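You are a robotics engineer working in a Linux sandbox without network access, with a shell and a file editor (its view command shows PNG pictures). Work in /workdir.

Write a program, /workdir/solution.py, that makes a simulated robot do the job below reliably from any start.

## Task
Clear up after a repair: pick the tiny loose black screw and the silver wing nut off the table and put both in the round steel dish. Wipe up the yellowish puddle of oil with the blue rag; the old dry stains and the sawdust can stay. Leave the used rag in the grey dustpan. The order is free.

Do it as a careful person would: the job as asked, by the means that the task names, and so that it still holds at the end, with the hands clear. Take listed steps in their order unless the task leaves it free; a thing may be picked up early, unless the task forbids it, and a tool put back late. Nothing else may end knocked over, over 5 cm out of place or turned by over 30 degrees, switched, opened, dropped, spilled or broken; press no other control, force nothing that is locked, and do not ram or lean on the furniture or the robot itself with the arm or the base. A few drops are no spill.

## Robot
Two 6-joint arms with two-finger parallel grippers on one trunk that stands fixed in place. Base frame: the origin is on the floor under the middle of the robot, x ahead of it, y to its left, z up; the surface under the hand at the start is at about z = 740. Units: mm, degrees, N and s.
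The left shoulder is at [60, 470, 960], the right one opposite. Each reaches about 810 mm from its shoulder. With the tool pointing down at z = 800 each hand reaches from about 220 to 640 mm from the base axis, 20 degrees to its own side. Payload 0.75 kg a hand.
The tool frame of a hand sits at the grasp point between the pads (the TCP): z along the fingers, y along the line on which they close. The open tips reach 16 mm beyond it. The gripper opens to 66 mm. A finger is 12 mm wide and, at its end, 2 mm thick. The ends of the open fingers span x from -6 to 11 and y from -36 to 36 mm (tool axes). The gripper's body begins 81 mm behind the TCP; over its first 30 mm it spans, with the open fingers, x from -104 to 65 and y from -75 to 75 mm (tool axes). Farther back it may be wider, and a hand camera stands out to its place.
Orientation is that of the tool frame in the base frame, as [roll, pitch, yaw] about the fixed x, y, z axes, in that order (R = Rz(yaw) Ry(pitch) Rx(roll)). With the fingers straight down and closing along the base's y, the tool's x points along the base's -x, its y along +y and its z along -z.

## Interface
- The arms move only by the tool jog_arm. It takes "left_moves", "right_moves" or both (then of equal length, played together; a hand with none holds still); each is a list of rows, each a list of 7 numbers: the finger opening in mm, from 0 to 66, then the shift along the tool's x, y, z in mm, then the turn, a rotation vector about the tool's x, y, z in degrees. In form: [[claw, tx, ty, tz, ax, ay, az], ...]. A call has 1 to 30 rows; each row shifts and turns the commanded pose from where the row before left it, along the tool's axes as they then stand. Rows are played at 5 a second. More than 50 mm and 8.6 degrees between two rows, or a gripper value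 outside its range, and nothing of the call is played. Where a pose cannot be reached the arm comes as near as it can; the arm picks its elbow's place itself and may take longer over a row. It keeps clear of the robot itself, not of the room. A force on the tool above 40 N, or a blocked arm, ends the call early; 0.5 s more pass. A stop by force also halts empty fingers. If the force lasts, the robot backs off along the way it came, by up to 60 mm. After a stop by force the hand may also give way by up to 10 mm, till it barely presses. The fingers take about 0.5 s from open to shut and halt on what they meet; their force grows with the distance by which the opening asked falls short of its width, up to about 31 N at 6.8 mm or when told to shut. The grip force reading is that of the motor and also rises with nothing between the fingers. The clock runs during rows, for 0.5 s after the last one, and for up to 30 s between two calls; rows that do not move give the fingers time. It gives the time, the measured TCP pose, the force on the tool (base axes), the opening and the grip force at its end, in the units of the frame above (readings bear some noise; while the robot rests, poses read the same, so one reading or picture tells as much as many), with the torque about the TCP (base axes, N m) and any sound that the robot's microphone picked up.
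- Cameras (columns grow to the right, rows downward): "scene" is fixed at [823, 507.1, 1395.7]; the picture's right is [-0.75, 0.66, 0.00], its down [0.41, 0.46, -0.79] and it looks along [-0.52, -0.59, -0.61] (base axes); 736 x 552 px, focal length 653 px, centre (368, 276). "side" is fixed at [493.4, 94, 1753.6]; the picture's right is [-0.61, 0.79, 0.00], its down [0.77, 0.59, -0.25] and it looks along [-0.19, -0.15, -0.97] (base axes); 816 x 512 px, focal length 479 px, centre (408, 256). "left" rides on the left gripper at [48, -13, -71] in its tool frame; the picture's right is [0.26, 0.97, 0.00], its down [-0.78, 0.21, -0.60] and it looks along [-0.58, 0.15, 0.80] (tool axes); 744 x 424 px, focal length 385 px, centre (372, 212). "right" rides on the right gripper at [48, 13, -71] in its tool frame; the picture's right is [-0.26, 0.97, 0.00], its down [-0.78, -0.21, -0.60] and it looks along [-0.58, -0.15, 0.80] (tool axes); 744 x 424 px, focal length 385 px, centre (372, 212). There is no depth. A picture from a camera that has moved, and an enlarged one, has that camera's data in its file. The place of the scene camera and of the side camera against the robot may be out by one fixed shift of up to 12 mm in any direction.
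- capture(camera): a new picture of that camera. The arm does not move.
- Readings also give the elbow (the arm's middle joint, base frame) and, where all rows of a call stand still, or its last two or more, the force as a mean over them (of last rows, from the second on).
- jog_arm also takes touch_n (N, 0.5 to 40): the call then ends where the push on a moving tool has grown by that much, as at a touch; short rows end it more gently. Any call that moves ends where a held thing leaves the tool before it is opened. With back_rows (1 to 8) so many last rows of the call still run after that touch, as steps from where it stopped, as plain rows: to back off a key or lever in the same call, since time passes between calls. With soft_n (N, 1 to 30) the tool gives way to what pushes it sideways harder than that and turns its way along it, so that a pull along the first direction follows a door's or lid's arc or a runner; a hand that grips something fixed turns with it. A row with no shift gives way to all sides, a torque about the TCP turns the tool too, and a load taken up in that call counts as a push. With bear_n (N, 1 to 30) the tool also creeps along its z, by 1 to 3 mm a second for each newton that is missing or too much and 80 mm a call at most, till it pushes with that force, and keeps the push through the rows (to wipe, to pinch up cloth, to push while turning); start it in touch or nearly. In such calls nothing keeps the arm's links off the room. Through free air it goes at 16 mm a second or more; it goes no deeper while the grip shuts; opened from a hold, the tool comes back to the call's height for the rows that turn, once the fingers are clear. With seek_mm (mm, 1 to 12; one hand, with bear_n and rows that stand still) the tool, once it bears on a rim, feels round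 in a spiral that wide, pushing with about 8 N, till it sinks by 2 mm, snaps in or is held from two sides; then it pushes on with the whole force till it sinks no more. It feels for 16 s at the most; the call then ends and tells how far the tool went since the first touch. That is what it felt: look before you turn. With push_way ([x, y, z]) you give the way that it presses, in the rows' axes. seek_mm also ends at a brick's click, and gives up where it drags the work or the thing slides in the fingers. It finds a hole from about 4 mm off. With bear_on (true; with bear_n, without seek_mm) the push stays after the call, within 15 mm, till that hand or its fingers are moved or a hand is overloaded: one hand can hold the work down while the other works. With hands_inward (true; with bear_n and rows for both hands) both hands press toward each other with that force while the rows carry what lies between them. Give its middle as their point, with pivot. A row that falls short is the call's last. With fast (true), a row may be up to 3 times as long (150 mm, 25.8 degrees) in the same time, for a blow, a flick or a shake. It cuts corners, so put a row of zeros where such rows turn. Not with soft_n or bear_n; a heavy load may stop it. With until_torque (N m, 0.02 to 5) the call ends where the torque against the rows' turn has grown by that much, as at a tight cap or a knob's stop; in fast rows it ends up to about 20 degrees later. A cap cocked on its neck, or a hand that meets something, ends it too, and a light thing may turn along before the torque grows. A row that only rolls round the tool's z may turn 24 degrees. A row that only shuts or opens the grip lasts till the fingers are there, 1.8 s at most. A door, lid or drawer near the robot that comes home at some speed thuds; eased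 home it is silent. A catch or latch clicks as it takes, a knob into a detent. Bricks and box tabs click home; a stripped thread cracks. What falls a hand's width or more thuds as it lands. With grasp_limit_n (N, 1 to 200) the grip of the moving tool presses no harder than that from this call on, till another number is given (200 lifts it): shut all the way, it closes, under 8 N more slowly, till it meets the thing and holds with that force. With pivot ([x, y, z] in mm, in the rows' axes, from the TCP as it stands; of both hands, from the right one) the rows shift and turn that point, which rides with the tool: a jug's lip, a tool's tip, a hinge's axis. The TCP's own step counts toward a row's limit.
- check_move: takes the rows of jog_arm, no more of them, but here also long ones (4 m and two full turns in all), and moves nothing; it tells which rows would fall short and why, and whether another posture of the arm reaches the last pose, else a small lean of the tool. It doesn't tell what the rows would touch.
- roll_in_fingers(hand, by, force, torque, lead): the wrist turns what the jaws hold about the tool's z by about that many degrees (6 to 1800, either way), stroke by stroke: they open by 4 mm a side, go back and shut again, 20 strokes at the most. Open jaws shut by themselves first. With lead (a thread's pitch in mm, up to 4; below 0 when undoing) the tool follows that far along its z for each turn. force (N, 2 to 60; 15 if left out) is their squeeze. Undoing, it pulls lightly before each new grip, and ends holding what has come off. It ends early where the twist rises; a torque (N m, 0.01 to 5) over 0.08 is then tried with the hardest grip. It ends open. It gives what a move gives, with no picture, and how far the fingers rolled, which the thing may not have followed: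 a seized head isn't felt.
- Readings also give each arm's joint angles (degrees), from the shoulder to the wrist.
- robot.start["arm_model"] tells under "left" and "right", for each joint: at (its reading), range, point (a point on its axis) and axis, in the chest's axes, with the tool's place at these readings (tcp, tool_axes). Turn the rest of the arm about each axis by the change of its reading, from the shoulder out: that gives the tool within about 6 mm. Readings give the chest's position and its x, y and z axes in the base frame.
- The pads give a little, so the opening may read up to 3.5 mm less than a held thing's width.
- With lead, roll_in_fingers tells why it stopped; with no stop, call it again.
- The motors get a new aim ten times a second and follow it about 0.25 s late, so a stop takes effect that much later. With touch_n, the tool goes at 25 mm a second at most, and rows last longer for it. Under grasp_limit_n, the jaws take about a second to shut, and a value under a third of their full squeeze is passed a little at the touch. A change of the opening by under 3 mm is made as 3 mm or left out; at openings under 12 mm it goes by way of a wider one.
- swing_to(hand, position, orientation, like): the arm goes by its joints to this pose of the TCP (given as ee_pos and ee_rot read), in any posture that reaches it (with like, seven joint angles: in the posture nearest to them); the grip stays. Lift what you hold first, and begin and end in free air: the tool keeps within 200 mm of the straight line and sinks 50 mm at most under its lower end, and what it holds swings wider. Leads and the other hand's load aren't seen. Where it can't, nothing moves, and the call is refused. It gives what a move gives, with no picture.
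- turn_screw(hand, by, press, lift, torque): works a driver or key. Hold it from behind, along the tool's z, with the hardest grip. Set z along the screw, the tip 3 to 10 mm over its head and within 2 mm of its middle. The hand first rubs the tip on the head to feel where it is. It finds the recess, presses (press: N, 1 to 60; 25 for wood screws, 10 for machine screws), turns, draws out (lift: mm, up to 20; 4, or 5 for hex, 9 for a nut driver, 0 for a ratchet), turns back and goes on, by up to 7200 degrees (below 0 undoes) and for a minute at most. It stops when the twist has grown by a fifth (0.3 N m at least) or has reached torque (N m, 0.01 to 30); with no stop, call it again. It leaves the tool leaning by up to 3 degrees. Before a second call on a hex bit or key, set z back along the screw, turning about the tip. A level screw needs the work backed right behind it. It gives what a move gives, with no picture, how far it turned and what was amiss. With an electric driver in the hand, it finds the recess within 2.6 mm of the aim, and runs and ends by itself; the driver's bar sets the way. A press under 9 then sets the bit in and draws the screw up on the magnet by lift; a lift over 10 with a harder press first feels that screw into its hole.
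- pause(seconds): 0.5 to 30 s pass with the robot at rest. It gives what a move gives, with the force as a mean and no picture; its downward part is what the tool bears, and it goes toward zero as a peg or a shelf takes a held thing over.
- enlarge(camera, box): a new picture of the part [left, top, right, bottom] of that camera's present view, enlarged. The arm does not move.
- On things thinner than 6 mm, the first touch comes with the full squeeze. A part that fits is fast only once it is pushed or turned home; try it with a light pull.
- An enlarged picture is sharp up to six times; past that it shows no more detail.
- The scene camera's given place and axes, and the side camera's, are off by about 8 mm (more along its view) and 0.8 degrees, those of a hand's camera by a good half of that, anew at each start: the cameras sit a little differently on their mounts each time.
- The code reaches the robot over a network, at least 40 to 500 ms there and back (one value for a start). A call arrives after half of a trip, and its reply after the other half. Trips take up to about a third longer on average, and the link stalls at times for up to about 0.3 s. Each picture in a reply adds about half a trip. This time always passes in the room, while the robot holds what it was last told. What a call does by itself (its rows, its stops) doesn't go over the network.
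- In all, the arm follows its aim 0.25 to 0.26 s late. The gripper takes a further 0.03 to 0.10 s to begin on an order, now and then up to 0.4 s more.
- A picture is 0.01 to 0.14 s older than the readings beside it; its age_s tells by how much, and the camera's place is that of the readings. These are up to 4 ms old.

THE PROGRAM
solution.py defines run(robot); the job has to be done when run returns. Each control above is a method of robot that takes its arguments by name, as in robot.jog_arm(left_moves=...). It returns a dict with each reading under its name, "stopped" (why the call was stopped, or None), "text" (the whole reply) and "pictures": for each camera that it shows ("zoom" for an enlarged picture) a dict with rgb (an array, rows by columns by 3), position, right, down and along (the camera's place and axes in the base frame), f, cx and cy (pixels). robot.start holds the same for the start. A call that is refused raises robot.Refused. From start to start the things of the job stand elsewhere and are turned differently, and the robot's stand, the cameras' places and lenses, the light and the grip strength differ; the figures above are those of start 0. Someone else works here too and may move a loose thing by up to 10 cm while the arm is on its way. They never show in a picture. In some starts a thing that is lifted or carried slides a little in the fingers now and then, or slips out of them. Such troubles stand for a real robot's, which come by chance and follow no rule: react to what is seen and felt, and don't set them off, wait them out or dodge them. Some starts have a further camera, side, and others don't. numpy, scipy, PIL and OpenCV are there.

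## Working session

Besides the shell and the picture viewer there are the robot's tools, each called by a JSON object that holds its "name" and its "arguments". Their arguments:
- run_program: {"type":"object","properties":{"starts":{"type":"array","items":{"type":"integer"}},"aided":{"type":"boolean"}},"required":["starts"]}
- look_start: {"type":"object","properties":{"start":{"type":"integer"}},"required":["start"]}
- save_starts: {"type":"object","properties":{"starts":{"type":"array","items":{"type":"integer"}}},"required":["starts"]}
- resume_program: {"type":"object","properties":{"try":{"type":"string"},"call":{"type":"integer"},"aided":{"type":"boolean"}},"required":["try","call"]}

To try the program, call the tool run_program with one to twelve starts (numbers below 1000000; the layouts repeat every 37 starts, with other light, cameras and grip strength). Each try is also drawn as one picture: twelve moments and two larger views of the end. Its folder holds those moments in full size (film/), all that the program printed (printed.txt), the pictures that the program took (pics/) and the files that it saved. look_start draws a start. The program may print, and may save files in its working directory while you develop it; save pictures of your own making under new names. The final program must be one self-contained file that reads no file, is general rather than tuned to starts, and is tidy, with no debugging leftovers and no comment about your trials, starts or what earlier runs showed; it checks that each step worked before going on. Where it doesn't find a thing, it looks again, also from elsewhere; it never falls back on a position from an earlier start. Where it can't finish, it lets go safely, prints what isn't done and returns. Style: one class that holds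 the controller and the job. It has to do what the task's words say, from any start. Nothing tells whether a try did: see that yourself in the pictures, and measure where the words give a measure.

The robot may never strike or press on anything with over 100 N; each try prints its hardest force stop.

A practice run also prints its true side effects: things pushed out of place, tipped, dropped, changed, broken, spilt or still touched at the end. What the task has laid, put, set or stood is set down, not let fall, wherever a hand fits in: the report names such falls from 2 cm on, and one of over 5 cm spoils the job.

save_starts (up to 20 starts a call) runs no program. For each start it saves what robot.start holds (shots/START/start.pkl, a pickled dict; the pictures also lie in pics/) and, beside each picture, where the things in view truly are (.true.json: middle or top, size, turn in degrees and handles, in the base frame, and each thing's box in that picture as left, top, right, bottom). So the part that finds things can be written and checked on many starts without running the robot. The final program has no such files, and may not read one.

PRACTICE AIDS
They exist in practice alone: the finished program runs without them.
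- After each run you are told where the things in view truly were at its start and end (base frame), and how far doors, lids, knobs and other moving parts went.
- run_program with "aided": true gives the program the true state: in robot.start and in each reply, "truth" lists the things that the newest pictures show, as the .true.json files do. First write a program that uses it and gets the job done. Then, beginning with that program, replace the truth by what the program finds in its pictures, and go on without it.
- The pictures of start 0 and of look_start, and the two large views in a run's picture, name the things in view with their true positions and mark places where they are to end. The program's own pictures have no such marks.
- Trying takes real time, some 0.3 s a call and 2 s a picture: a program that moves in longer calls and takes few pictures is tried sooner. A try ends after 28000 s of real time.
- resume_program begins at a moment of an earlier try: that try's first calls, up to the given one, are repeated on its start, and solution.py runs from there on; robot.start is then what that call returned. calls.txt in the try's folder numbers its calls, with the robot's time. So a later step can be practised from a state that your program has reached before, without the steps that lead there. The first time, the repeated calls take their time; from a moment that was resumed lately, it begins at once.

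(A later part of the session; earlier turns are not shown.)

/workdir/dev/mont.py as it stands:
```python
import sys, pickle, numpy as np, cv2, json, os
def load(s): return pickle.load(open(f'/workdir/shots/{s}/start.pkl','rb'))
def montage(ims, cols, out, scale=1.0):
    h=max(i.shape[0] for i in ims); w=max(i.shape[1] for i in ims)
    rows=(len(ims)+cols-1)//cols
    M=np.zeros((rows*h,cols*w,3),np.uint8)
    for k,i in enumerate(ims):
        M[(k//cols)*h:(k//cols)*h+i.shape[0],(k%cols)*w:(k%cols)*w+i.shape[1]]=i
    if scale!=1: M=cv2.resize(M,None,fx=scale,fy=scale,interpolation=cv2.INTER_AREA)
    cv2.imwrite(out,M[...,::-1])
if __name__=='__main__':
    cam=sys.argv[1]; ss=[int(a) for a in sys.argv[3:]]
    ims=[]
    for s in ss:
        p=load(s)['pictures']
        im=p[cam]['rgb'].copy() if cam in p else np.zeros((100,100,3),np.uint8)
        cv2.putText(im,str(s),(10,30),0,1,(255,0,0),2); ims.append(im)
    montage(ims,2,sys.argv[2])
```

View /workdir/view/b.png

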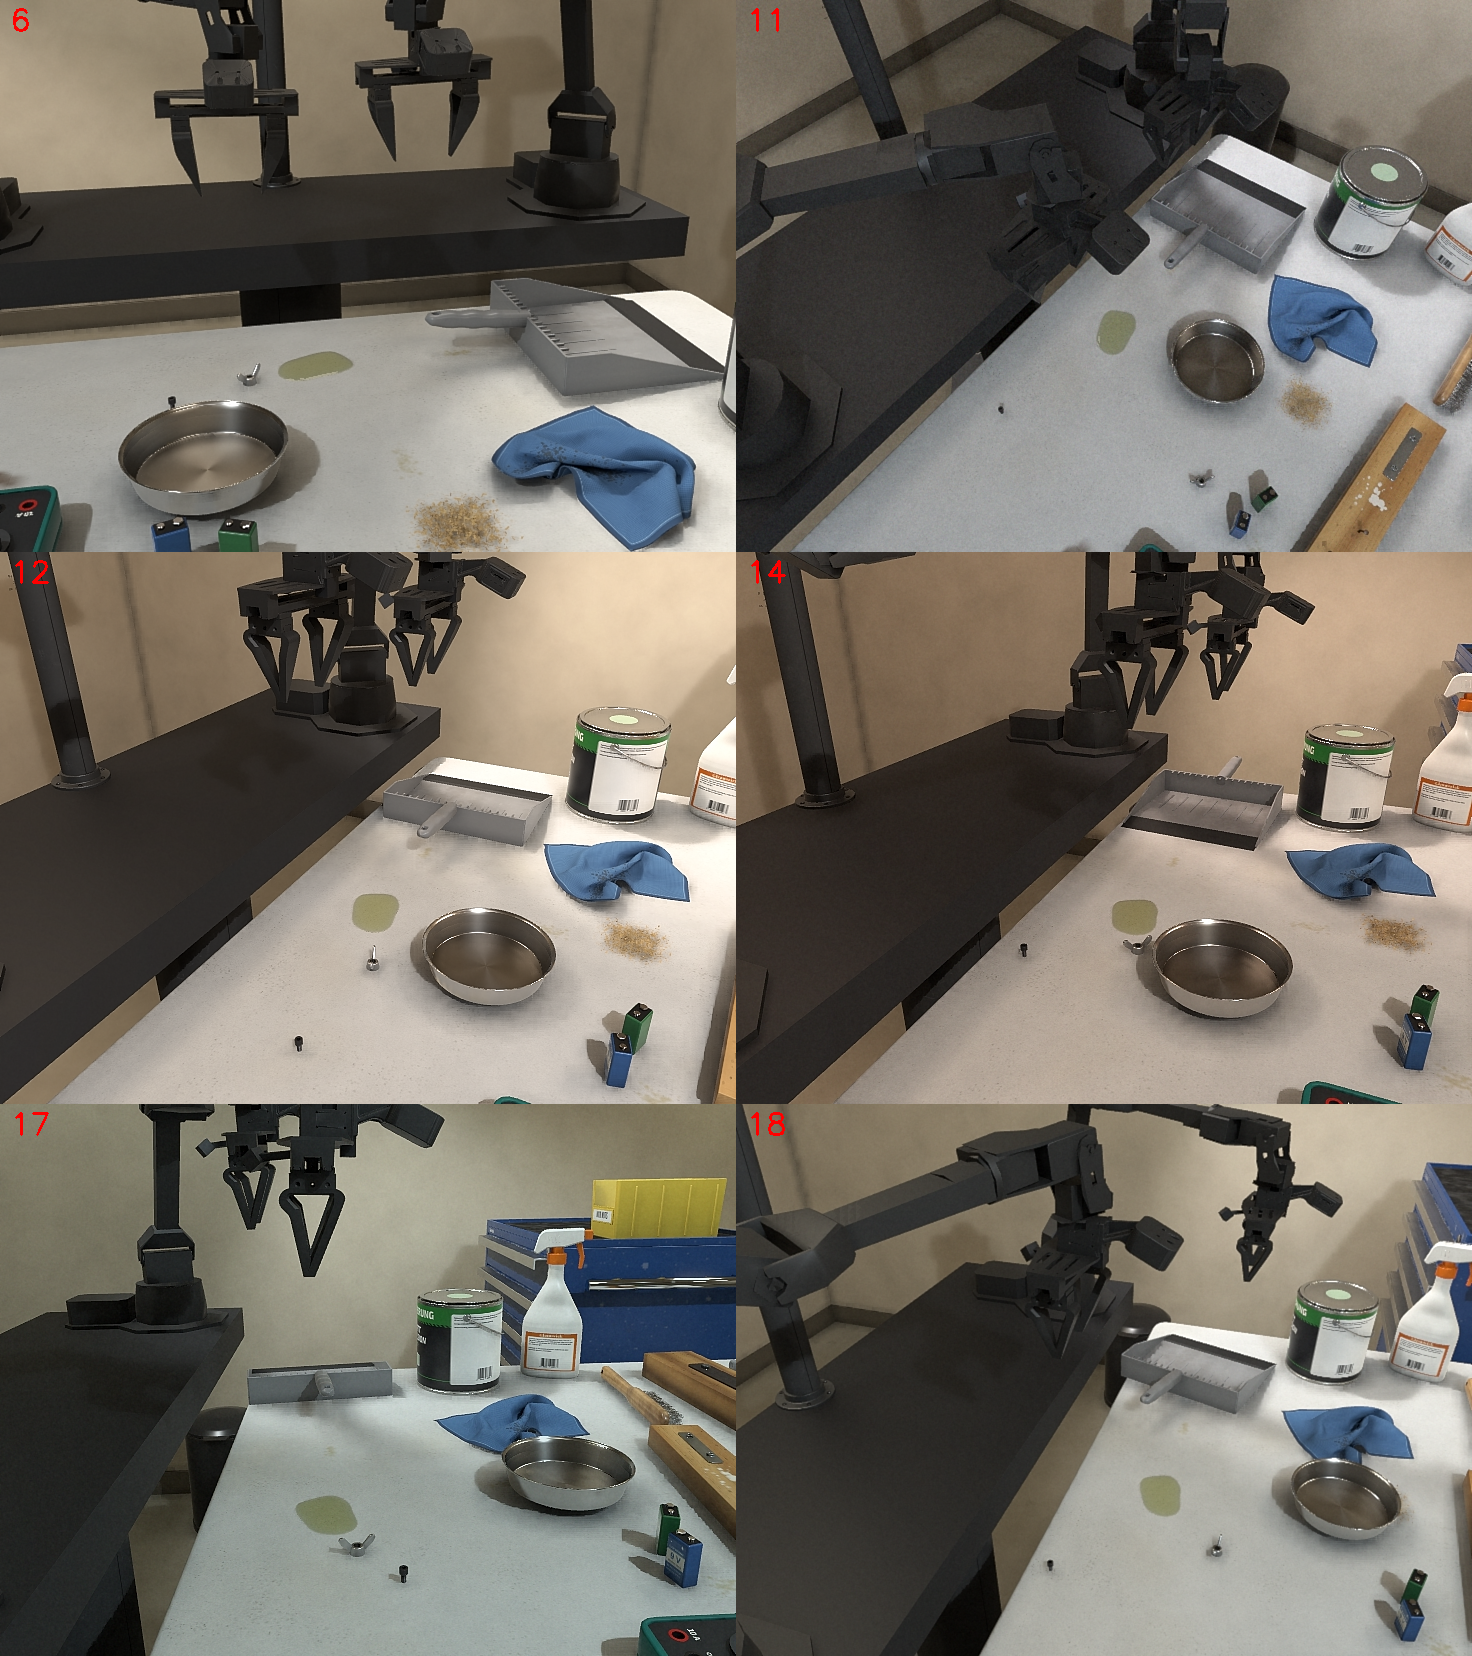

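View /workdir/view/c.png

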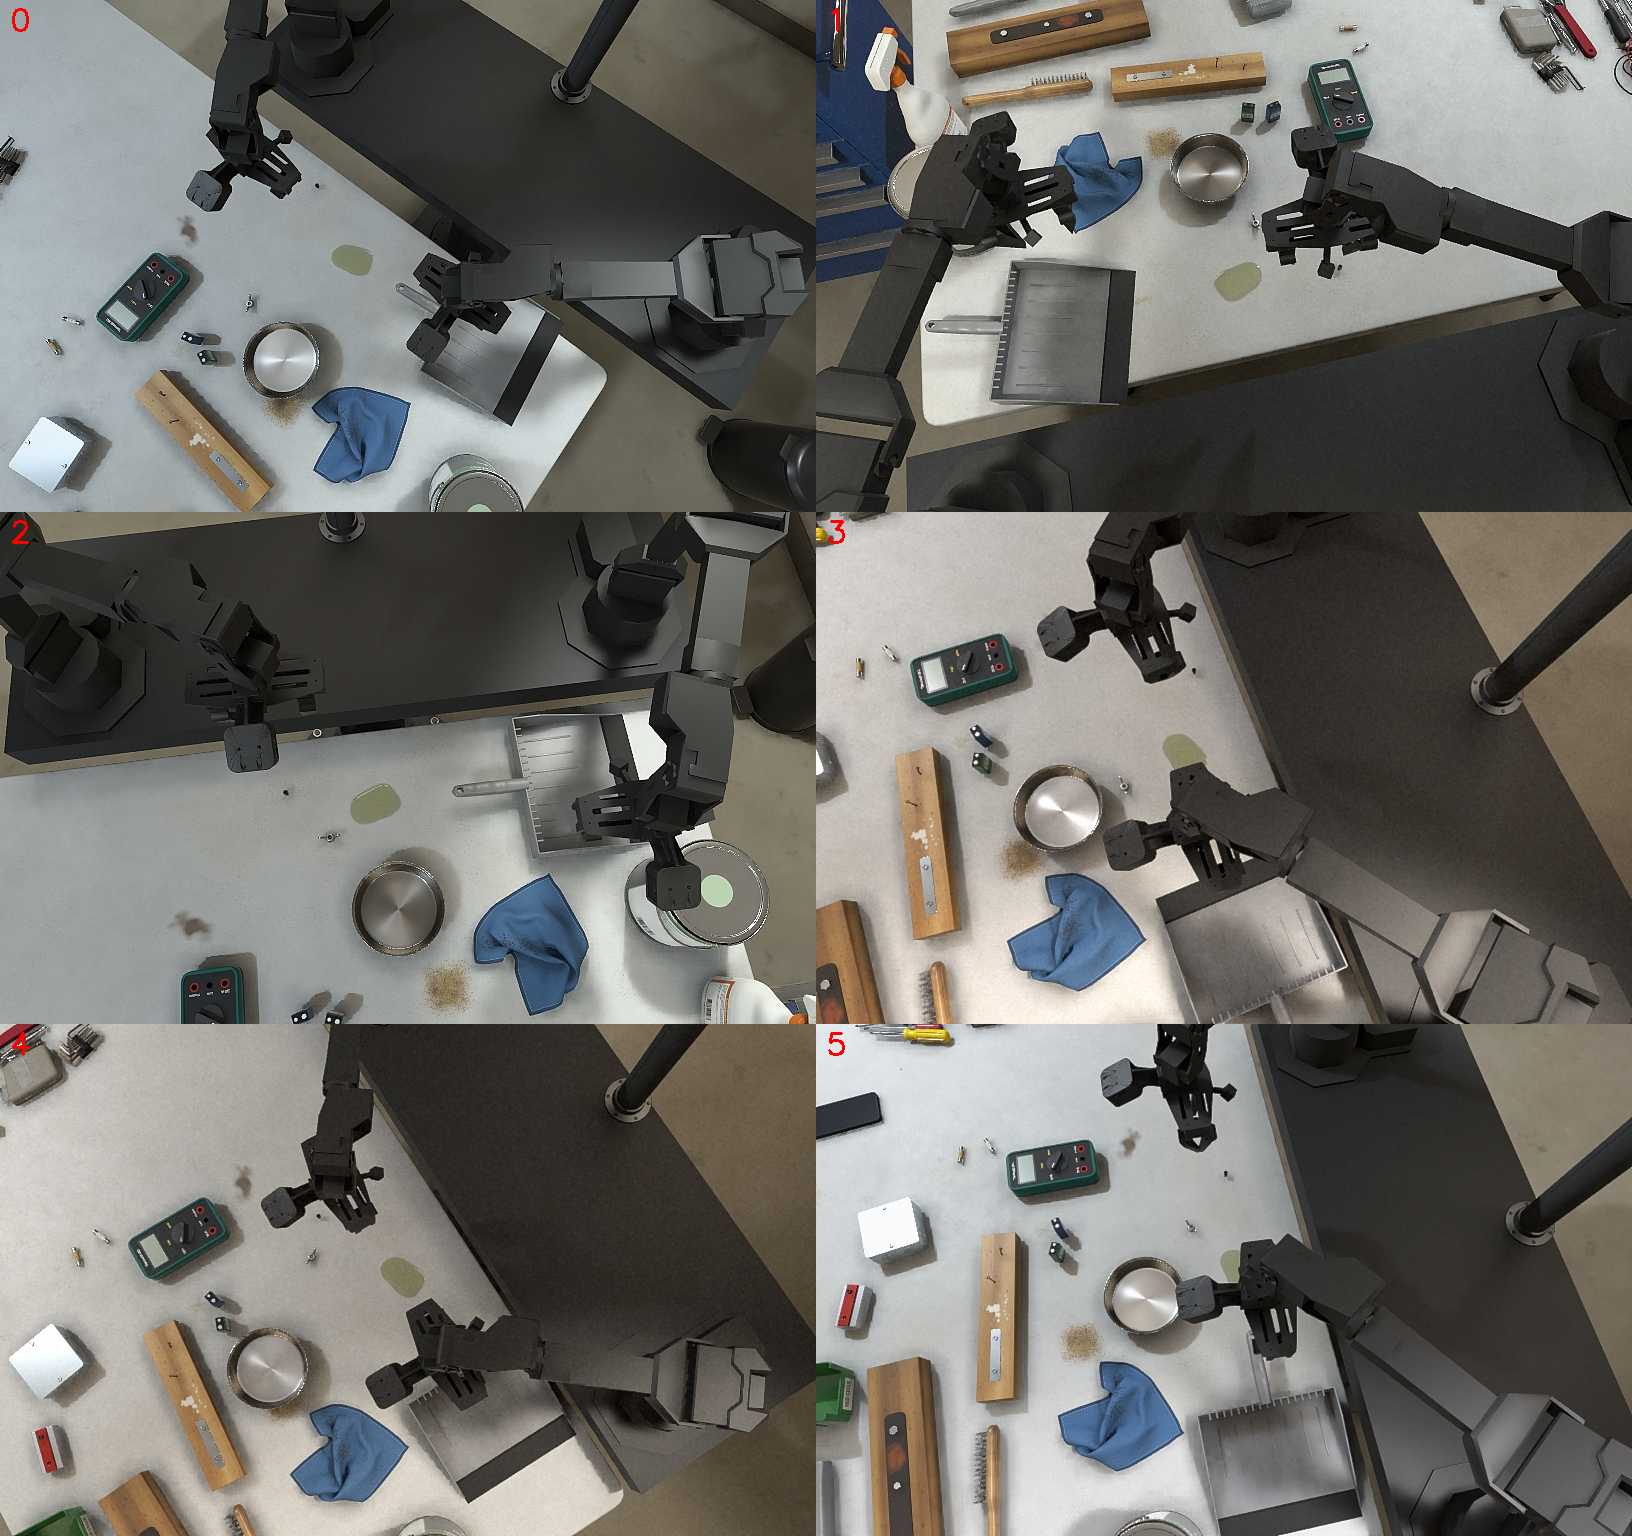

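{"name": "save_starts", "arguments": {"starts": [20,21,22,23,24,25,26,27,28,29,30,31,32,33,34,35,36]}}

```text
shots/20: start.pkl, pics/000_scene.true.json, pics/000_right.true.json, pics/000_left.true.json, pics/000_side.true.json
shots/21: start.pkl, pics/000_scene.true.json, pics/000_right.true.json, pics/000_left.true.json, pics/000_side.true.json
shots/22: start.pkl, pics/000_scene.true.json, pics/000_right.true.json, pics/000_left.true.json, pics/000_side.true.json
shots/23: start.pkl, pics/000_scene.true.json, pics/000_right.true.json, pics/000_left.true.json, pics/000_side.true.json
shots/24: start.pkl, pics/000_scene.true.json, pics/000_right.true.json, pics/000_left.true.json, pics/000_side.true.json
shots/25: start.pkl, pics/000_scene.true.json, pics/000_right.true.json, pics/000_left.true.json, pics/000_side.true.json
shots/26: start.pkl, pics/000_scene.true.json, pics/000_right.true.json, pics/000_left.true.json, pics/000_side.true.json
shots/27: start.pkl, pics/000_scene.true.json, pics/000_right.true.json, pics/000_left.true.json, pics/000_side.true.json
shots/28: start.pkl, pics/000_scene.true.json, pics/000_right.true.json, pics/000_left.true.json, pics/000_side.true.json
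shots/29: start.pkl, pics/000_scene.true.json, pics/000_right.true.json, pics/000_left.true.json, pics/000_side.true.json
shots/30: start.pkl, pics/000_scene.true.json, pics/000_right.true.json, pics/000_left.true.json, pics/000_side.true.json
shots/31: start.pkl, pics/000_scene.true.json, pics/000_right.true.json, pics/000_left.true.json, pics/000_side.true.json
shots/32: start.pkl, pics/000_scene.true.json, pics/000_right.true.json, pics/000_left.true.json, pics/000_side.true.json
shots/33: start.pkl, pics/000_scene.true.json, pics/000_right.true.json, pics/000_left.true.json, pics/000_side.true.json
shots/34: start.pkl, pics/000_scene.true.json, pics/000_right.true.json, pics/000_left.true.json, pics/000_side.true.json
shots/35: start.pkl, pics/000_scene.true.json, pics/000_right.true.json, pics/000_left.true.json, pics/000_side.true.json
shots/36: start.pkl, pics/000_scene.true.json, pics/000_right.true.json, pics/000_left.true.json, pics/000_side.true.json
```

```bash
cd /workdir; cat > dev/truth.py <<'E'
import json,pickle,numpy as np
def load(s): return pickle.load(open(f'/workdir/shots/{s}/start.pkl','rb'))
def truth(s):
    st=load(s); T={}
    for c in st['pictures']:
        for t in json.load(open(f'/workdir/shots/{s}/pics/000_{c}.true.json'))['things']:
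            T.setdefault(t['name']+('_top' if 'top' in t else ''),t)
    return T
E
cd dev; python3 - <<'E'
from truth import *
import cv2
for s in range(37):
    st=load(s);T=truth(s)
    g=lambda n,k='centre':(str([int(v) for v in T[n][k][:2]]) if n in T else '-')
    P=st['pictures']
    print(s,'side' in P,'scr',g('hex socket screw'),'nut',g('wing nut'),'dish',g('steel parts dish'),'rag',g('shop rag'),'pan',g('dustpan_top','top'),T['dustpan_top']['yaw'],'f',P['scene']['f'],P['left']['f'],P['right']['f'],P['scene']['rgb'].shape,P['left']['rgb'].shape, T['shop rag'].get('top_z'),T['shop rag'].get('lies_open'))
for s in range(0,37,6):
    t=truth(s)['shop rag']; print(np.array(t['corners'])-np.array(t['centre']))
E
```

```text
0 True scr [289, -319] nut [578, -262] dish [620, -126] rag [647, 87] pan [339, 170] 97.0 f 653.4 384.6 384.6 (552, 736, 3) (424, 744, 3) 778.0 0.54
1 True scr [352, -138] nut [474, -9] dish [594, 54] rag [647, 287] pan [343, 386] -103.0 f 758.3 384.6 384.6 (552, 736, 3) (424, 744, 3) 778.0 0.54
2 True scr [282, -156] nut [371, -86] dish [507, 18] rag [597, 237] pan [330, 340] 90.0 f 758.3 384.6 384.6 (552, 736, 3) (424, 744, 3) 778.0 0.54
3 True scr [251, -250] nut [439, -81] dish [552, -73] rag [597, 137] pan [320, 249] -87.0 f 716.3 384.6 384.6 (552, 736, 3) (424, 744, 3) 778.0 0.54
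4 True scr [398, -139] nut [451, -78] dish [627, 67] rag [597, 287] pan [321, 342] 90.0 f 701.1 384.6 384.6 (552, 736, 3) (424, 744, 3) 778.0 0.54
5 True scr [304, -262] nut [396, -158] dish [507, -26] rag [597, 187] pan [330, 290] 90.0 f 758.3 384.6 384.6 (552, 736, 3) (424, 744, 3) 778.0 0.54
6 True scr [444, -165] nut [398, -81] dish [582, -126] rag [647, 237] pan [380, 340] 90.0 f 758.3 384.6 384.6 (552, 736, 3) (424, 744, 3) 778.0 0.54
7 True scr [237, -233] nut [419, -72] dish [534, -18] rag [597, 237] pan [302, 282] 92.0 f 612.8 384.6 384.6 (552, 736, 3) (424, 744, 3) 778.0 0.54
8 True scr [423, -186] nut [460, -109] dish [509, 13] rag [597, 237] pan [330, 340] 90.0 f 758.3 384.6 384.6 (552, 736, 3) (424, 744, 3) 778.0 0.54
9 True scr [472, -167] nut [575, -72] dish [642, 76] rag [647, 287] pan [331, 412] -101.0 f 758.3 384.6 384.6 (552, 736, 3) (424, 744, 3) 778.0 0.54
10 True scr [321, -179] nut [424, 23] dish [530, 50] rag [597, 287] pan [327, 373] -94.0 f 632.0 384.6 384.6 (552, 736, 3) (424, 744, 3) 778.0 0.54
11 True scr [270, -232] nut [576, -128] dish [495, 39] rag [597, 237] pan [330, 340] 90.0 f 554.3 384.6 384.6 (552, 736, 3) (424, 744, 3) 778.0 0.54
12 True scr [360, -255] nut [369, -106] dish [493, -60] rag [597, 237] pan [330, 340] 90.0 f 649.5 384.6 384.6 (552, 736, 3) (424, 744, 3) 778.0 0.54
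13 True scr [279, -270] nut [472, -121] dish [534, -6] rag [647, 187] pan [353, 243] -84.0 f 664.3 384.6 384.6 (552, 736, 3) (424, 744, 3) 778.0 0.54
14 True scr [229, -139] nut [352, -78] dish [459, -109] rag [597, 237] pan [320, 404] -94.0 f 606.2 384.6 384.6 (552, 736, 3) (424, 744, 3) 778.0 0.54
15 True scr [251, -261] nut [474, -140] dish [544, -4] rag [597, 187] pan [322, 329] 85.0 f 657.3 384.6 384.6 (552, 736, 3) (424, 744, 3) 778.0 0.54
16 True scr [325, -102] nut [446, -74] dish [569, 60] rag [647, 287] pan [356, 421] 75.0 f 647.1 384.6 384.6 (552, 736, 3) (424, 744, 3) 778.0 0.54
17 True scr [444, -286] nut [402, -233] dish [651, -120] rag [647, 87] pan [345, 326] 97.0 f 656.3 384.6 384.6 (552, 736, 3) (424, 744, 3) 778.0 0.54
18 True scr [264, -138] nut [468, -42] dish [628, 88] rag [647, 287] pan [358, 407] 74.0 f 620.2 384.6 384.6 (552, 736, 3) (424, 744, 3) 778.0 0.54
19 True scr [423, -202] nut [280, -159] dish [470, -11] rag [597, 187] pan [330, 290] 90.0 f 720.2 384.6 384.6 (552, 736, 3) (424, 744, 3) 778.0 0.54
20 True scr - nut [520, -119] dish [483, 13] rag [597, 237] pan [313, 375] -80.0 f 570.0 384.6 384.6 (552, 736, 3) (424, 744, 3) 778.0 0.54
21 True scr [228, -292] nut [426, -43] dish [536, -94] rag [597, 187] pan [330, 290] 90.0 f 650.3 384.6 384.6 (552, 736, 3) (424, 744, 3) 778.0 0.54
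22 True scr - nut [474, -26] dish [592, -122] rag [647, 237] pan [339, 347] 102.0 f 616.1 384.6 384.6 (552, 736, 3) (424, 744, 3) 778.0 0.54
23 True scr [418, -169] nut [529, -108] dish [527, 18] rag [647, 237] pan [329, 361] -88.0 f 728.7 384.6 384.6 (552, 736, 3) (424, 744, 3) 778.0 0.54
24 True scr [246, -254] nut [453, -176] dish [595, -63] rag [647, 187] pan [380, 290] 90.0 f 636.4 384.6 384.6 (552, 736, 3) (424, 744, 3) 778.0 0.54
25 True scr [332, -261] nut [510, -125] dish [551, 18] rag [647, 237] pan [342, 341] 96.0 f 631.6 384.6 384.6 (552, 736, 3) (424, 744, 3) 778.0 0.54
26 True scr [262, -297] nut [374, -179] dish [602, -89] rag [597, 137] pan [316, 353] 78.0 f 641.7 384.6 384.6 (552, 736, 3) (424, 744, 3) 778.0 0.54
27 True scr [370, -259] nut [331, -119] dish [490, 24] rag [597, 237] pan [330, 340] 90.0 f 692.5 384.6 384.6 (552, 736, 3) (424, 744, 3) 778.0 0.54
28 True scr [297, -245] nut [381, -96] dish [612, 31] rag [647, 237] pan [380, 340] 90.0 f 647.2 384.6 384.6 (552, 736, 3) (424, 744, 3) 778.0 0.54
29 True scr [215, -324] nut [507, -97] dish [618, -94] rag [597, 137] pan [330, 240] 90.0 f 635.6 384.6 384.6 (552, 736, 3) (424, 744, 3) 778.0 0.54
30 True scr [309, -147] nut [370, -83] dish [567, 29] rag [597, 237] pan [334, 407] -90.0 f 682.2 384.6 384.6 (552, 736, 3) (424, 744, 3) 778.0 0.54
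31 True scr [457, -223] nut [432, -83] dish [583, -68] rag [647, 237] pan [344, 342] -104.0 f 753.6 384.6 384.6 (552, 736, 3) (424, 744, 3) 778.0 0.54
32 True scr [387, -209] nut [480, -27] dish [587, -20] rag [647, 187] pan [338, 363] -92.0 f 681.5 384.6 384.6 (552, 736, 3) (424, 744, 3) 778.0 0.54
33 True scr - nut [588, -160] dish [595, -37] rag [647, 187] pan [380, 290] 90.0 f 574.1 384.6 384.6 (552, 736, 3) (424, 744, 3) 778.0 0.54
34 True scr [335, -289] nut [403, -157] dish [544, -35] rag [597, 187] pan [330, 290] 90.0 f 758.3 384.6 384.6 (552, 736, 3) (424, 744, 3) 778.0 0.54
35 True scr [437, -126] nut [462, -60] dish [581, -39] rag [647, 237] pan [370, 414] -91.0 f 689.6 384.6 384.6 (552, 736, 3) (424, 744, 3) 778.0 0.54
36 True scr [415, -193] nut [444, -48] dish [574, -61] rag [647, 237] pan [346, 339] 94.0 f 694.5 384.6 384.6 (552, 736, 3) (424, 744, 3) 778.0 0.54
[[ 100.  -33.  -10.]
 [  11.   80.   -7.]
 [-118.   43.  -10.]
 [ -33. -102.   -2.]]
[[ 100.  -33.  -10.]
 [  11.   81.   -7.]
 [-118.   43.  -10.]
 [ -33. -102.   -2.]]
[[ 100.  -33.  -10.]
 [  11.   80.   -7.]
 [-117.   43.  -10.]
 [ -33. -102.   -2.]]
[[ 100.  -33.  -10.]
 [  11.   80.   -7.]
 [-117.   43.  -10.]
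 [ -33. -102.   -2.]]
[[ 100.  -33.  -10.]
 [  11.   80.   -7.]
 [-118.   43.  -10.]
 [ -33. -102.   -2.]]
[[ 100.  -33.  -10.]
 [  11.   80.   -7.]
 [-117.   43.  -10.]
 [ -33. -102.   -2.]]
[[ 100.  -33.  -10.]
 [  11.   81.   -7.]
 [-118.   43.  -10.]
 [ -33. -102.   -2.]]
```

View /workdir/view/d.png

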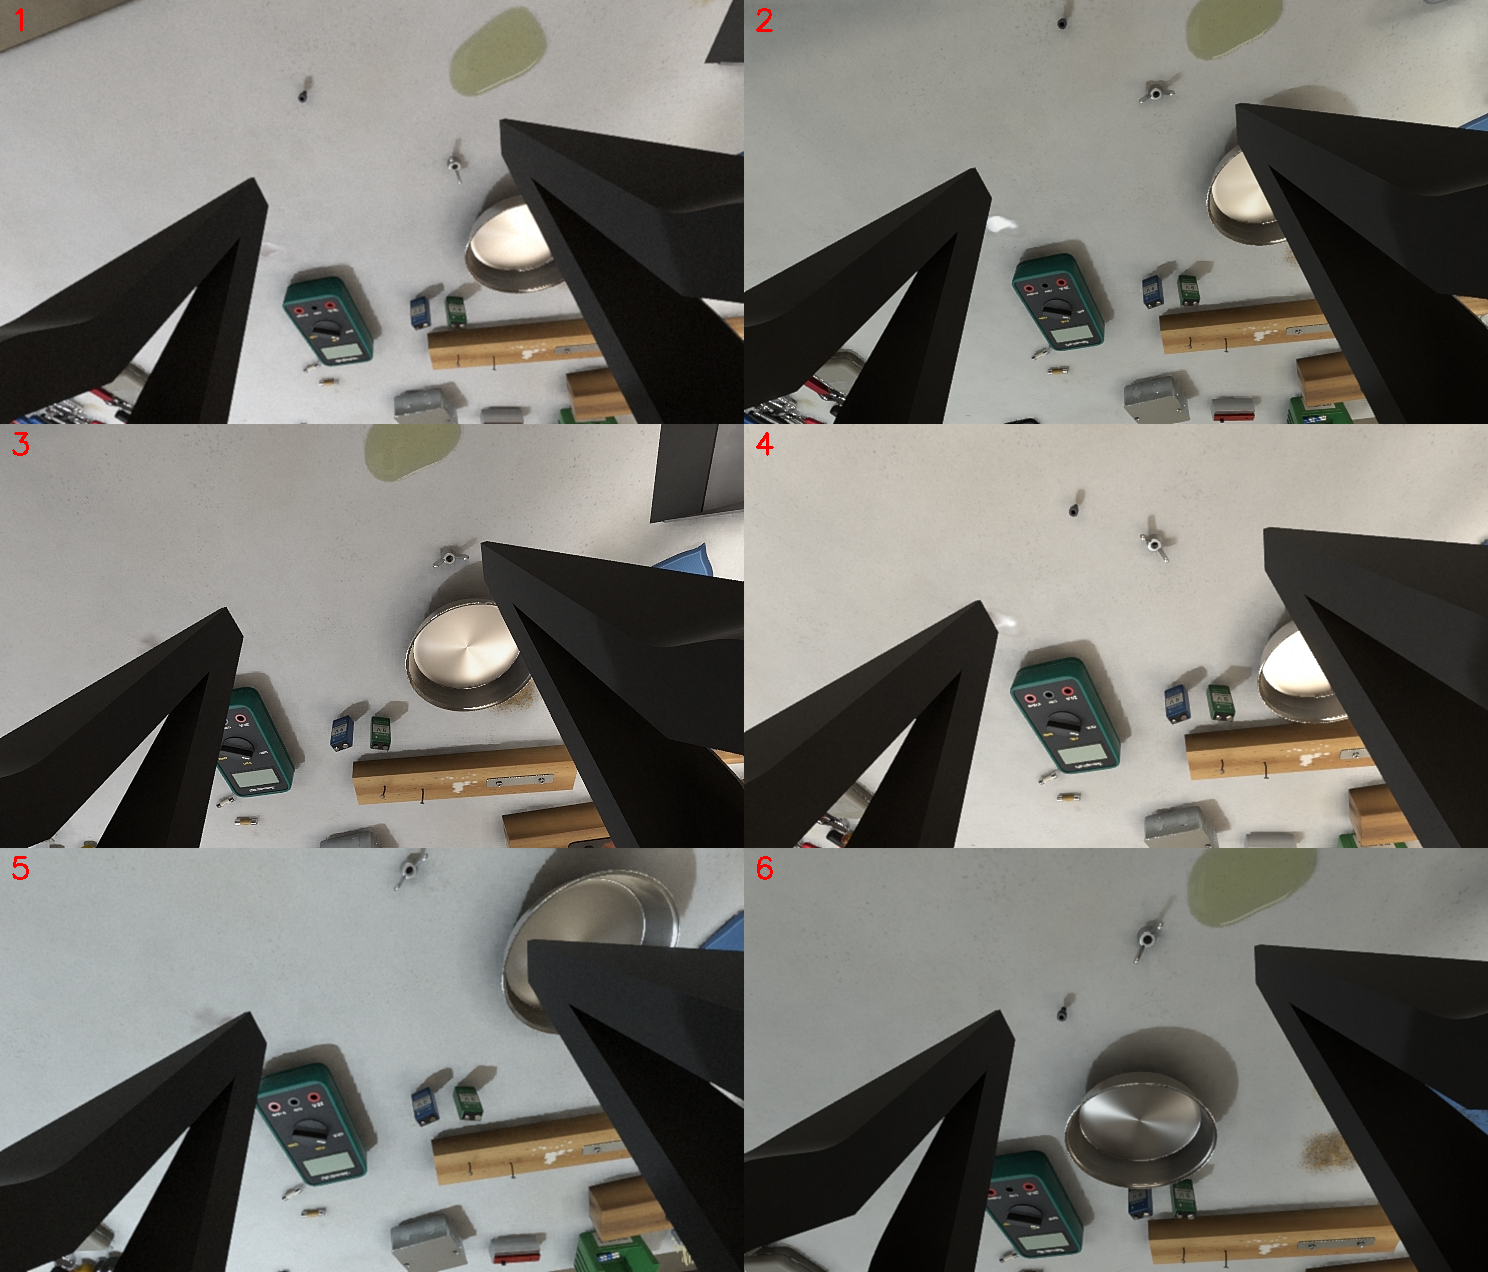

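```bash
cd /workdir/dev; python3 - <<'E'
from truth import *
for s in range(0,37,2):
    st=load(s)
    for c in ['right','left','scene','side']:
        p=st['pictures'][c]; out=[]
        for t in json.load(open(f'/workdir/shots/{s}/pics/000_{c}.true.json'))['things']:
            if t['name'] in('hex socket screw','wing nut','nine-volt battery'):
                d=np.array(t['centre'])-p['position']; z=d@p['along']
                u=p['cx']+p['f']*(d@p['right'])/z; v=p['cy']+p['f']*(d@p['down'])/z
                b=t['box']; out.append((t['name'][:4],int(u),int(v),round((b[0]+b[2])/2-u,1),round((b[1]+b[3])/2-v,1)))
        if c in('right','left') and out: print(s,c,' '.join('%s(%d,%d)[%+.0f %+.0f]'%o for o in out))
E
python3 - <<'E'
import sys; sys.path.insert(0,'/workdir/dev')
from truth import *
import cv2
from mont import montage
ims=[]
for s in [0,1,2,3,4,5,6,8]:
    st=load(s)
    for t in json.load(open(f'/workdir/shots/{s}/pics/000_right.true.json'))['things']:
        if t['name'] in('wing nut',):
            b=t['box'];u=(b[0]+b[2])//2;v=(b[1]+b[3])//2
            im=cv2.copyMakeBorder(st['pictures']['right']['rgb'],40,40,40,40,0)[v:v+80,u:u+80]
            ims.append(cv2.resize(im,None,fx=4,fy=4,interpolation=cv2.INTER_CUBIC))
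montage(ims,4,'/workdir/view/a.png')
E
```

```text
Traceback (most recent call last):
  File "<stdin>", line 10, in <module>
KeyError: 'box'
```

View /workdir/view/a.png

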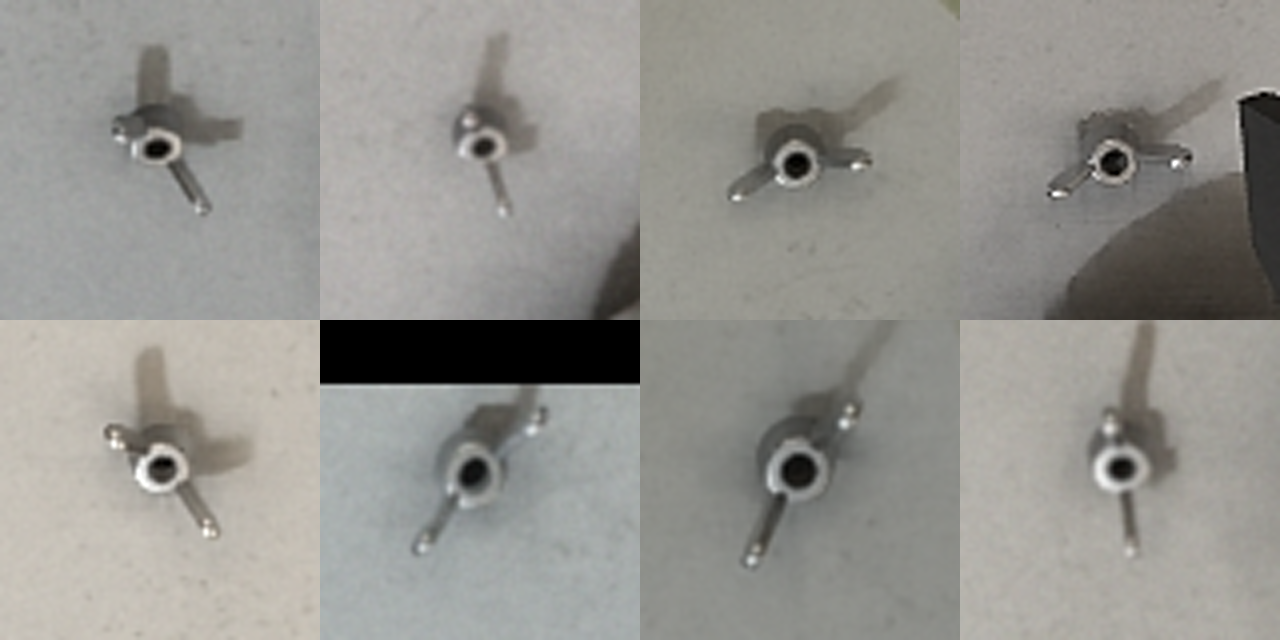

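```bash
cd /workdir/dev; python3 - <<'E'
from truth import *
for s in range(0,37,2):
    st=load(s)
    for c in ['right','scene','side']:
        p=st['pictures'][c]; out=[]
        for t in json.load(open(f'/workdir/shots/{s}/pics/000_{c}.true.json'))['things']:
            if t['name'] in('hex socket screw','wing nut','nine-volt battery') and 'box' in t:
                d=np.array(t['centre'])-p['position']; z=d@p['along']
                u=p['cx']+p['f']*(d@p['right'])/z; v=p['cy']+p['f']*(d@p['down'])/z
                b=t['box']; out.append((t['name'][:4],int(u),int(v),round((b[0]+b[2])/2-u,1),round((b[1]+b[3])/2-v,1)))
        if out: print(s,c,' '.join('%s(%d,%d)[%+.0f %+.0f]'%o for o in out))
E
cat > /workdir/solution.py <<'E'
import pickle, time, numpy as np
def run(robot):
    print([a for a in dir(robot) if not a.startswith('_')])
    print(robot.start.keys())
    r=robot.jog_arm(right_moves=[[66,0,0,20,0,0,0]]*5)
    print({k:v for k,v in r.items() if k not in('pictures',)}); print(list(r['pictures']))
    r=robot.capture(camera='right')
    print({k:v for k,v in r.items() if k not in('pictures',)}); print(list(r['pictures']))
    r=robot.enlarge(camera='right',box=[300,100,500,260])
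    print({k:v for k,v in r.items() if k not in('pictures',)}); print({c:{a:(b.shape if a=='rgb' else b) for a,b in p.items()} for c,p in r['pictures'].items()})
    r=robot.enlarge(camera='scene',box=[260,200,320,240])
    print({c:{a:(b.shape if a=='rgb' else b) for a,b in p.items()} for c,p in r['pictures'].items()})
    r=robot.check_move(right_moves=[[66,-300,0,0,0,0,0],[66,-300,0,0,0,0,0]])
    print({k:v for k,v in r.items() if k not in('pictures',)})
    r=robot.pause(seconds=0.5)
    print({k:v for k,v in r.items() if k not in('pictures',)}); print(list(r['pictures']))
    r=robot.swing_to(hand='left',position=[300,450,1050],orientation=[180,0,180])
    print({k:v for k,v in r.items() if k not in('pictures',)}); print(list(r['pictures']))
    r=robot.jog_arm(right_moves=[[66,0,0,10,0,0,0]]*20,touch_n=5)
    print({k:v for k,v in r.items() if k not in('pictures',)}); print(list(r['pictures']))
    r=robot.jog_arm(right_moves=[[0,0,0,0,0,0,0]]*3)
    print({k:v for k,v in r.items() if k not in('pictures',)}); print(list(r['pictures']))
E
```

```text
0 right wing(456,216)[+9 -8] nine(440,309)[+4 -11] nine(483,307)[+5 -9]
0 scene hex (285,229)[+3 -7] wing(150,314)[+3 -10] nine(56,331)[+6 -12] nine(63,353)[+6 -9]
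0 side wing(250,303)[-0 -0] nine(193,337)[-1 +0] nine(208,357)[-1 +0]
2 right hex (322,24)[-4 -1] wing(414,97)[-2 -4]
2 scene hex (145,384)[-9 -9] wing(213,409)[-9 -7]
2 side wing(326,326)[+2 +0]
4 right hex (310,87)[+19 -0] wing(388,124)[+22 -0] nine(408,278)[+25 +2] nine(449,277)[+27 +2]
4 scene hex (228,410)[-11 -19] wing(304,410)[-10 -19] nine(416,514)[-8 -22] nine(467,495)[-8 -23]
4 side wing(306,233)[+4 -1] nine(210,277)[+4 -2] nine(218,302)[+4 -2]
6 right hex (312,168)[+6 -3] wing(395,94)[+9 -0] nine(395,351)[+1 +4] nine(437,350)[+1 +0]
6 scene hex (164,401)[+8 +0] wing(240,373)[+8 +2] nine(164,547)[+7 -13] nine(230,547)[+8 -12]
6 side wing(330,236)[+3 -5] nine(173,322)[+3 -7] nine(186,346)[+3 -7]
8 right hex (286,136)[+14 -2] wing(378,153)[+16 -4] nine(384,304)[+22 -3] nine(427,303)[+23 -4]
8 scene hex (149,374)[+2 +0] wing(216,395)[+4 -2] nine(141,548)[-0 -8] nine(199,556)[+0 -12]
8 side wing(268,256)[-4 -1] nine(169,293)[-4 -1] nine(178,317)[-4 -1]
10 right hex (206,14)[+15 +45] wing(485,79)[+2 +22] nine(399,295)[+19 +22] nine(442,293)[+19 +20]
10 scene hex (201,363)[-13 -1] wing(347,385)[-12 +1] nine(343,558)[-16 -8]
10 side wing(371,224)[+7 -1] nine(337,121)[+7 -2] nine(319,133)[+8 -2]
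12 right hex (237,124)[+10 +14] wing(371,99)[+5 +9]
12 scene hex (307,500)[-9 -8] wing(380,416)[-7 -10]
12 side wing(316,273)[-1 -2]
14 right wing(355,13)[+5 +23] nine(406,281)[+10 +13] nine(366,283)[+10 +13]
14 scene hex (287,411)[+0 -13] wing(403,405)[-2 -13] nine(696,476)[-8 -22] nine(687,507)[-9 -18]
14 side wing(386,192)[-4 -7] nine(236,200)[-4 -5] nine(239,177)[-4 -5]
16 right hex (319,-7)[-27 +12] wing(394,134)[-21 +10] nine(419,327)[-13 +8] nine(460,326)[-13 +6]
16 scene hex (217,260)[+10 +8] wing(195,314)[+10 +7] nine(75,440)[+13 +9] nine(103,458)[+14 +10]
16 side wing(268,293)[-5 +2] nine(201,411)[-5 +3] nine(224,425)[-5 +2]
18 right hex (302,-2)[+6 +14] wing(444,169)[+6 +2]
18 scene hex (303,465)[+11 -4] wing(471,445)[+9 -4]
18 side wing(374,180)[-4 -5]
20 scene wing(243,356)[-1 -6]
20 side wing(266,242)[+6 -3]
22 right wing(483,139)[-4 +7] nine(404,319)[+4 +13]
22 scene wing(267,323)[+2 +1] nine(105,343)[+1 -0]
22 side wing(359,225)[-0 +2] nine(303,136)[-1 +2]
24 right wing(386,137)[-6 -11]
24 scene hex (172,290)[+11 -5] wing(260,377)[+11 -5]
24 side wing(349,182)[-2 -1]
26 scene hex (240,313)[-10 +13] wing(325,345)[-9 +13] nine(308,499)[-11 +18]
26 side wing(384,207)[-4 -1] nine(263,214)[-3 +0]
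28 right hex (200,-2)[-10 +22] wing(400,54)[-11 +13]
28 scene hex (190,350)[-16 +1] wing(304,345)[-13 +2]
28 side wing(333,260)[+6 -4]
30 right hex (308,52)[-12 +9] wing(388,97)[-10 +9]
30 scene hex (333,503)[-15 +9] wing(401,471)[-14 +9]
30 side wing(282,280)[-4 -5]
32 right hex (290,132)[-19 -9] wing(461,167)[-16 -5]
32 scene hex (382,493)[-2 +5] wing(479,397)[-2 +4]
32 side wing(378,226)[-3 -3]
34 right wing(455,-10)[-9 +15] nine(448,245)[+11 -8] nine(494,244)[+11 -12]
34 scene hex (111,407)[+9 +20] wing(225,422)[+12 +20] nine(144,535)[+13 +5] nine(212,537)[+15 +4]
34 side wing(395,171)[-5 +7] nine(288,131)[-5 +5] nine(278,152)[-5 +5]
36 right hex (298,160)[-11 +18] wing(431,154)[-14 +10]
36 scene hex (160,409)[-2 -4] wing(298,388)[-1 -10]
36 side wing(344,329)[+9 +0]
```

{"name": "run_program", "arguments": {"starts": [0], "aided": true}}

```text
start 0: the program ran to its end; ended at 14 s after 9 calls; force stops 0; side effects: none; picture: runs/003_start0/film.png
truly, at the start (base frame, mm): hex socket screw middle [289.0, -319.0, 748.0], turned -25.0 degrees; steel parts dish middle [620.0, -126.0, 761.0], turned -108.0 degrees; wing nut middle [578.0, -262.0, 750.0], turned -148.0 degrees; shop rag middle [647.0, 87.0, 751.0], its own corners [[675.0, 114.0, 741.0], [747.0, 54.0, 741.0], [656.0, -22.0, 765.0], [529.0, 130.0, 741.0]], 54% lying open; dustpan top [339.0, 170.0, 745.0], turned 97.0 degrees; dustpan middle [344.0, 132.0, 772.0], turned 97.0 degrees; lid middle [600.0, 320.0, 899.0], turned -90.0 degrees; paint tin middle [600.0, 320.0, 818.0], turned -90.0 degrees; nine-volt battery middle [700.0, -300.0, 764.0], turned -76.0 degrees; multimeter dial middle [686.0, -440.0, 779.0], turned to -60.0 degrees (shut -60.0, open 60.0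); nine-volt battery middle [710.0, -250.0, 764.0], turned -111.0 degrees; multimeter middle [700.0, -440.0, 757.0], turned -90.0 degrees
truly, at the end (base frame, mm): hex socket screw middle [289.0, -319.0, 748.0], turned -25.0 degrees; steel parts dish middle [620.0, -126.0, 761.0], turned -108.0 degrees; wing nut middle [578.0, -262.0, 750.0], turned -148.0 degrees; shop rag middle [647.0, 87.0, 751.0], its own corners [[675.0, 114.0, 741.0], [747.0, 54.0, 741.0], [656.0, -22.0, 765.0], [529.0, 130.0, 741.0]], 54% lying open; dustpan top [339.0, 170.0, 745.0], turned 97.0 degrees; nine-volt battery middle [700.0, -300.0, 764.0], turned -76.0 degrees; nine-volt battery middle [710.0, -250.0, 764.0], turned -111.0 degrees; multimeter dial middle [686.0, -440.0, 779.0], turned to -60.0 degrees (shut -60.0, open 60.0); multimeter middle [700.0, -440.0, 757.0], turned -90.0 degrees; lid middle [600.0, 320.0, 899.0], turned -90.0 degrees; dustpan middle [344.0, 132.0, 772.0], turned 97.0 degrees; paint tin middle [600.0, 320.0, 818.0], turned -90.0 degrees
truly, parts that move: multimeter dial turns from -60 (shut) to 60 (open) degrees: -60 at the start, -60 to -60 on the way, -60 at the end
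 114.5, -0.2, 87.8, 4.9], 'left_elbow': [6.9, 475.1, 1261.1], 'right_ee_pos': [379.5, -294.8, 757.6], 'right_ee_rot': [179.9, 0.4, 179.9], 'right_contact_force': [2.9, 1.3, 0.9], 'right_mean force': [2.47, 1.08, 0.22], 'right_ft_torque': [-0.08, 0.25, -0.06], 'right_finger_gap': 0.0, 'right_gripper_force': 24.2, 'right_joint angles': [28.8, 26.8, 0.0, 117.6, -0.2, 35.3, 29.0], 'right_elbow': [225.2, -379.0, 1201.1], "right joints allow a turn about the tool's z of": [140.0, -200.0], 'chest position': [0.1, 0.0, 960.0], 'chest axes': [[1.0, 0.0, 0.0], [0.0, 1.0, 0.0], [0.0, 0.0, 1.0]], 'truth': [{'name': 'hex socket screw', 'centre': [289.0, -319.0, 748.0], 'size': [8.0, 8.0, 16.0], 'yaw': -25.0, 'tilt': 0, 'foot_top_z': [740.0, 755.0]}, {'name': 'steel parts dish', 'centre': [620.0, -126.0, 761.0], 'size': [150.0, 146.0, 42.0], 'yaw': -108.0, 'tilt': 0, 'foot_top_z': [740.0, 782.0]}, {'name': 'wing nut', 'centre': [578.0, -262.0, 750.0], 'size': [38.0, 12.0, 19.0], 'yaw': -148.0, 'tilt': 0, 'foot_top_z': [740.0, 759.0]}, {'name': 'shop rag', 'centre': [647.0, 87.0, 751.0], 'corners': [[747.0, 54.0, 741.0], [658.0, 167.0, 744.0], [529.0, 130.0, 741.0], [614.0, -15.0, 749.0]], 'top_z': 778.0, 'own_corners': [[675.0, 114.0, 741.0], [747.0, 54.0, 741.0], [656.0, -22.0, 765.0], [529.0, 130.0, 741.0]], 'lies_open': 0.54}, {'name': 'dustpan', 'top': [339.0, 170.0, 745.0], 'size': [143.0, 202.0], 'yaw': 97.0}, {'name': 'nine-volt battery', 'centre': [700.0, -300.0, 764.0], 'size': [26.0, 17.0, 48.0], 'yaw': -76.0, 'tilt': 0, 'foot_top_z': [740.0, 788.0]}, {'name': 'nine-volt battery', 'centre': [710.0, -250.0, 764.0], 'size': [26.0, 17.0, 48.0], 'yaw': -111.0, 'tilt': 0, 'foot_top_z': [740.0, 788.0]}, {'name': 'multimeter dial', 'centre': [686.0, -440.0, 779.0], 'moves': 'turns',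 'axis': [0.0, 0.0, -1.0], 'pivot': [686.0, -440.0, 774.0], 'now': -60.0, 'shut_open': [-60.0, 60.0]}, {'name': 'multimeter', 'centre': [700.0, -440.0, 757.0], 'size': [90.0, 178.0, 34.0], 'yaw': -90.0, 'tilt': 0, 'foot_top_z': [740.0, 774.0]}, {'name': 'lid', 'centre': [600.0, 320.0, 899.0], 'size': [147.0, 147.0, 4.0], 'yaw': -90.0, 'tilt': 0, 'foot_top_z': [898.0, 901.0]}, {'name': 'dustpan', 'centre': [344.0, 132.0, 772.0], 'size': [343.0, 245.0, 64.0], 'yaw': 97.0, 'tilt': 0, 'foot_top_z': [740.0, 804.0], 'handles': [[359.0, 15.0, 789.0]]}, {'name': 'paint tin', 'centre': [600.0, 320.0, 818.0], 'size': [148.0, 148.0, 157.0], 'yaw': -90.0, 'tilt': 0, 'foot_top_z': [740.0, 897.0]}]}
[]
```

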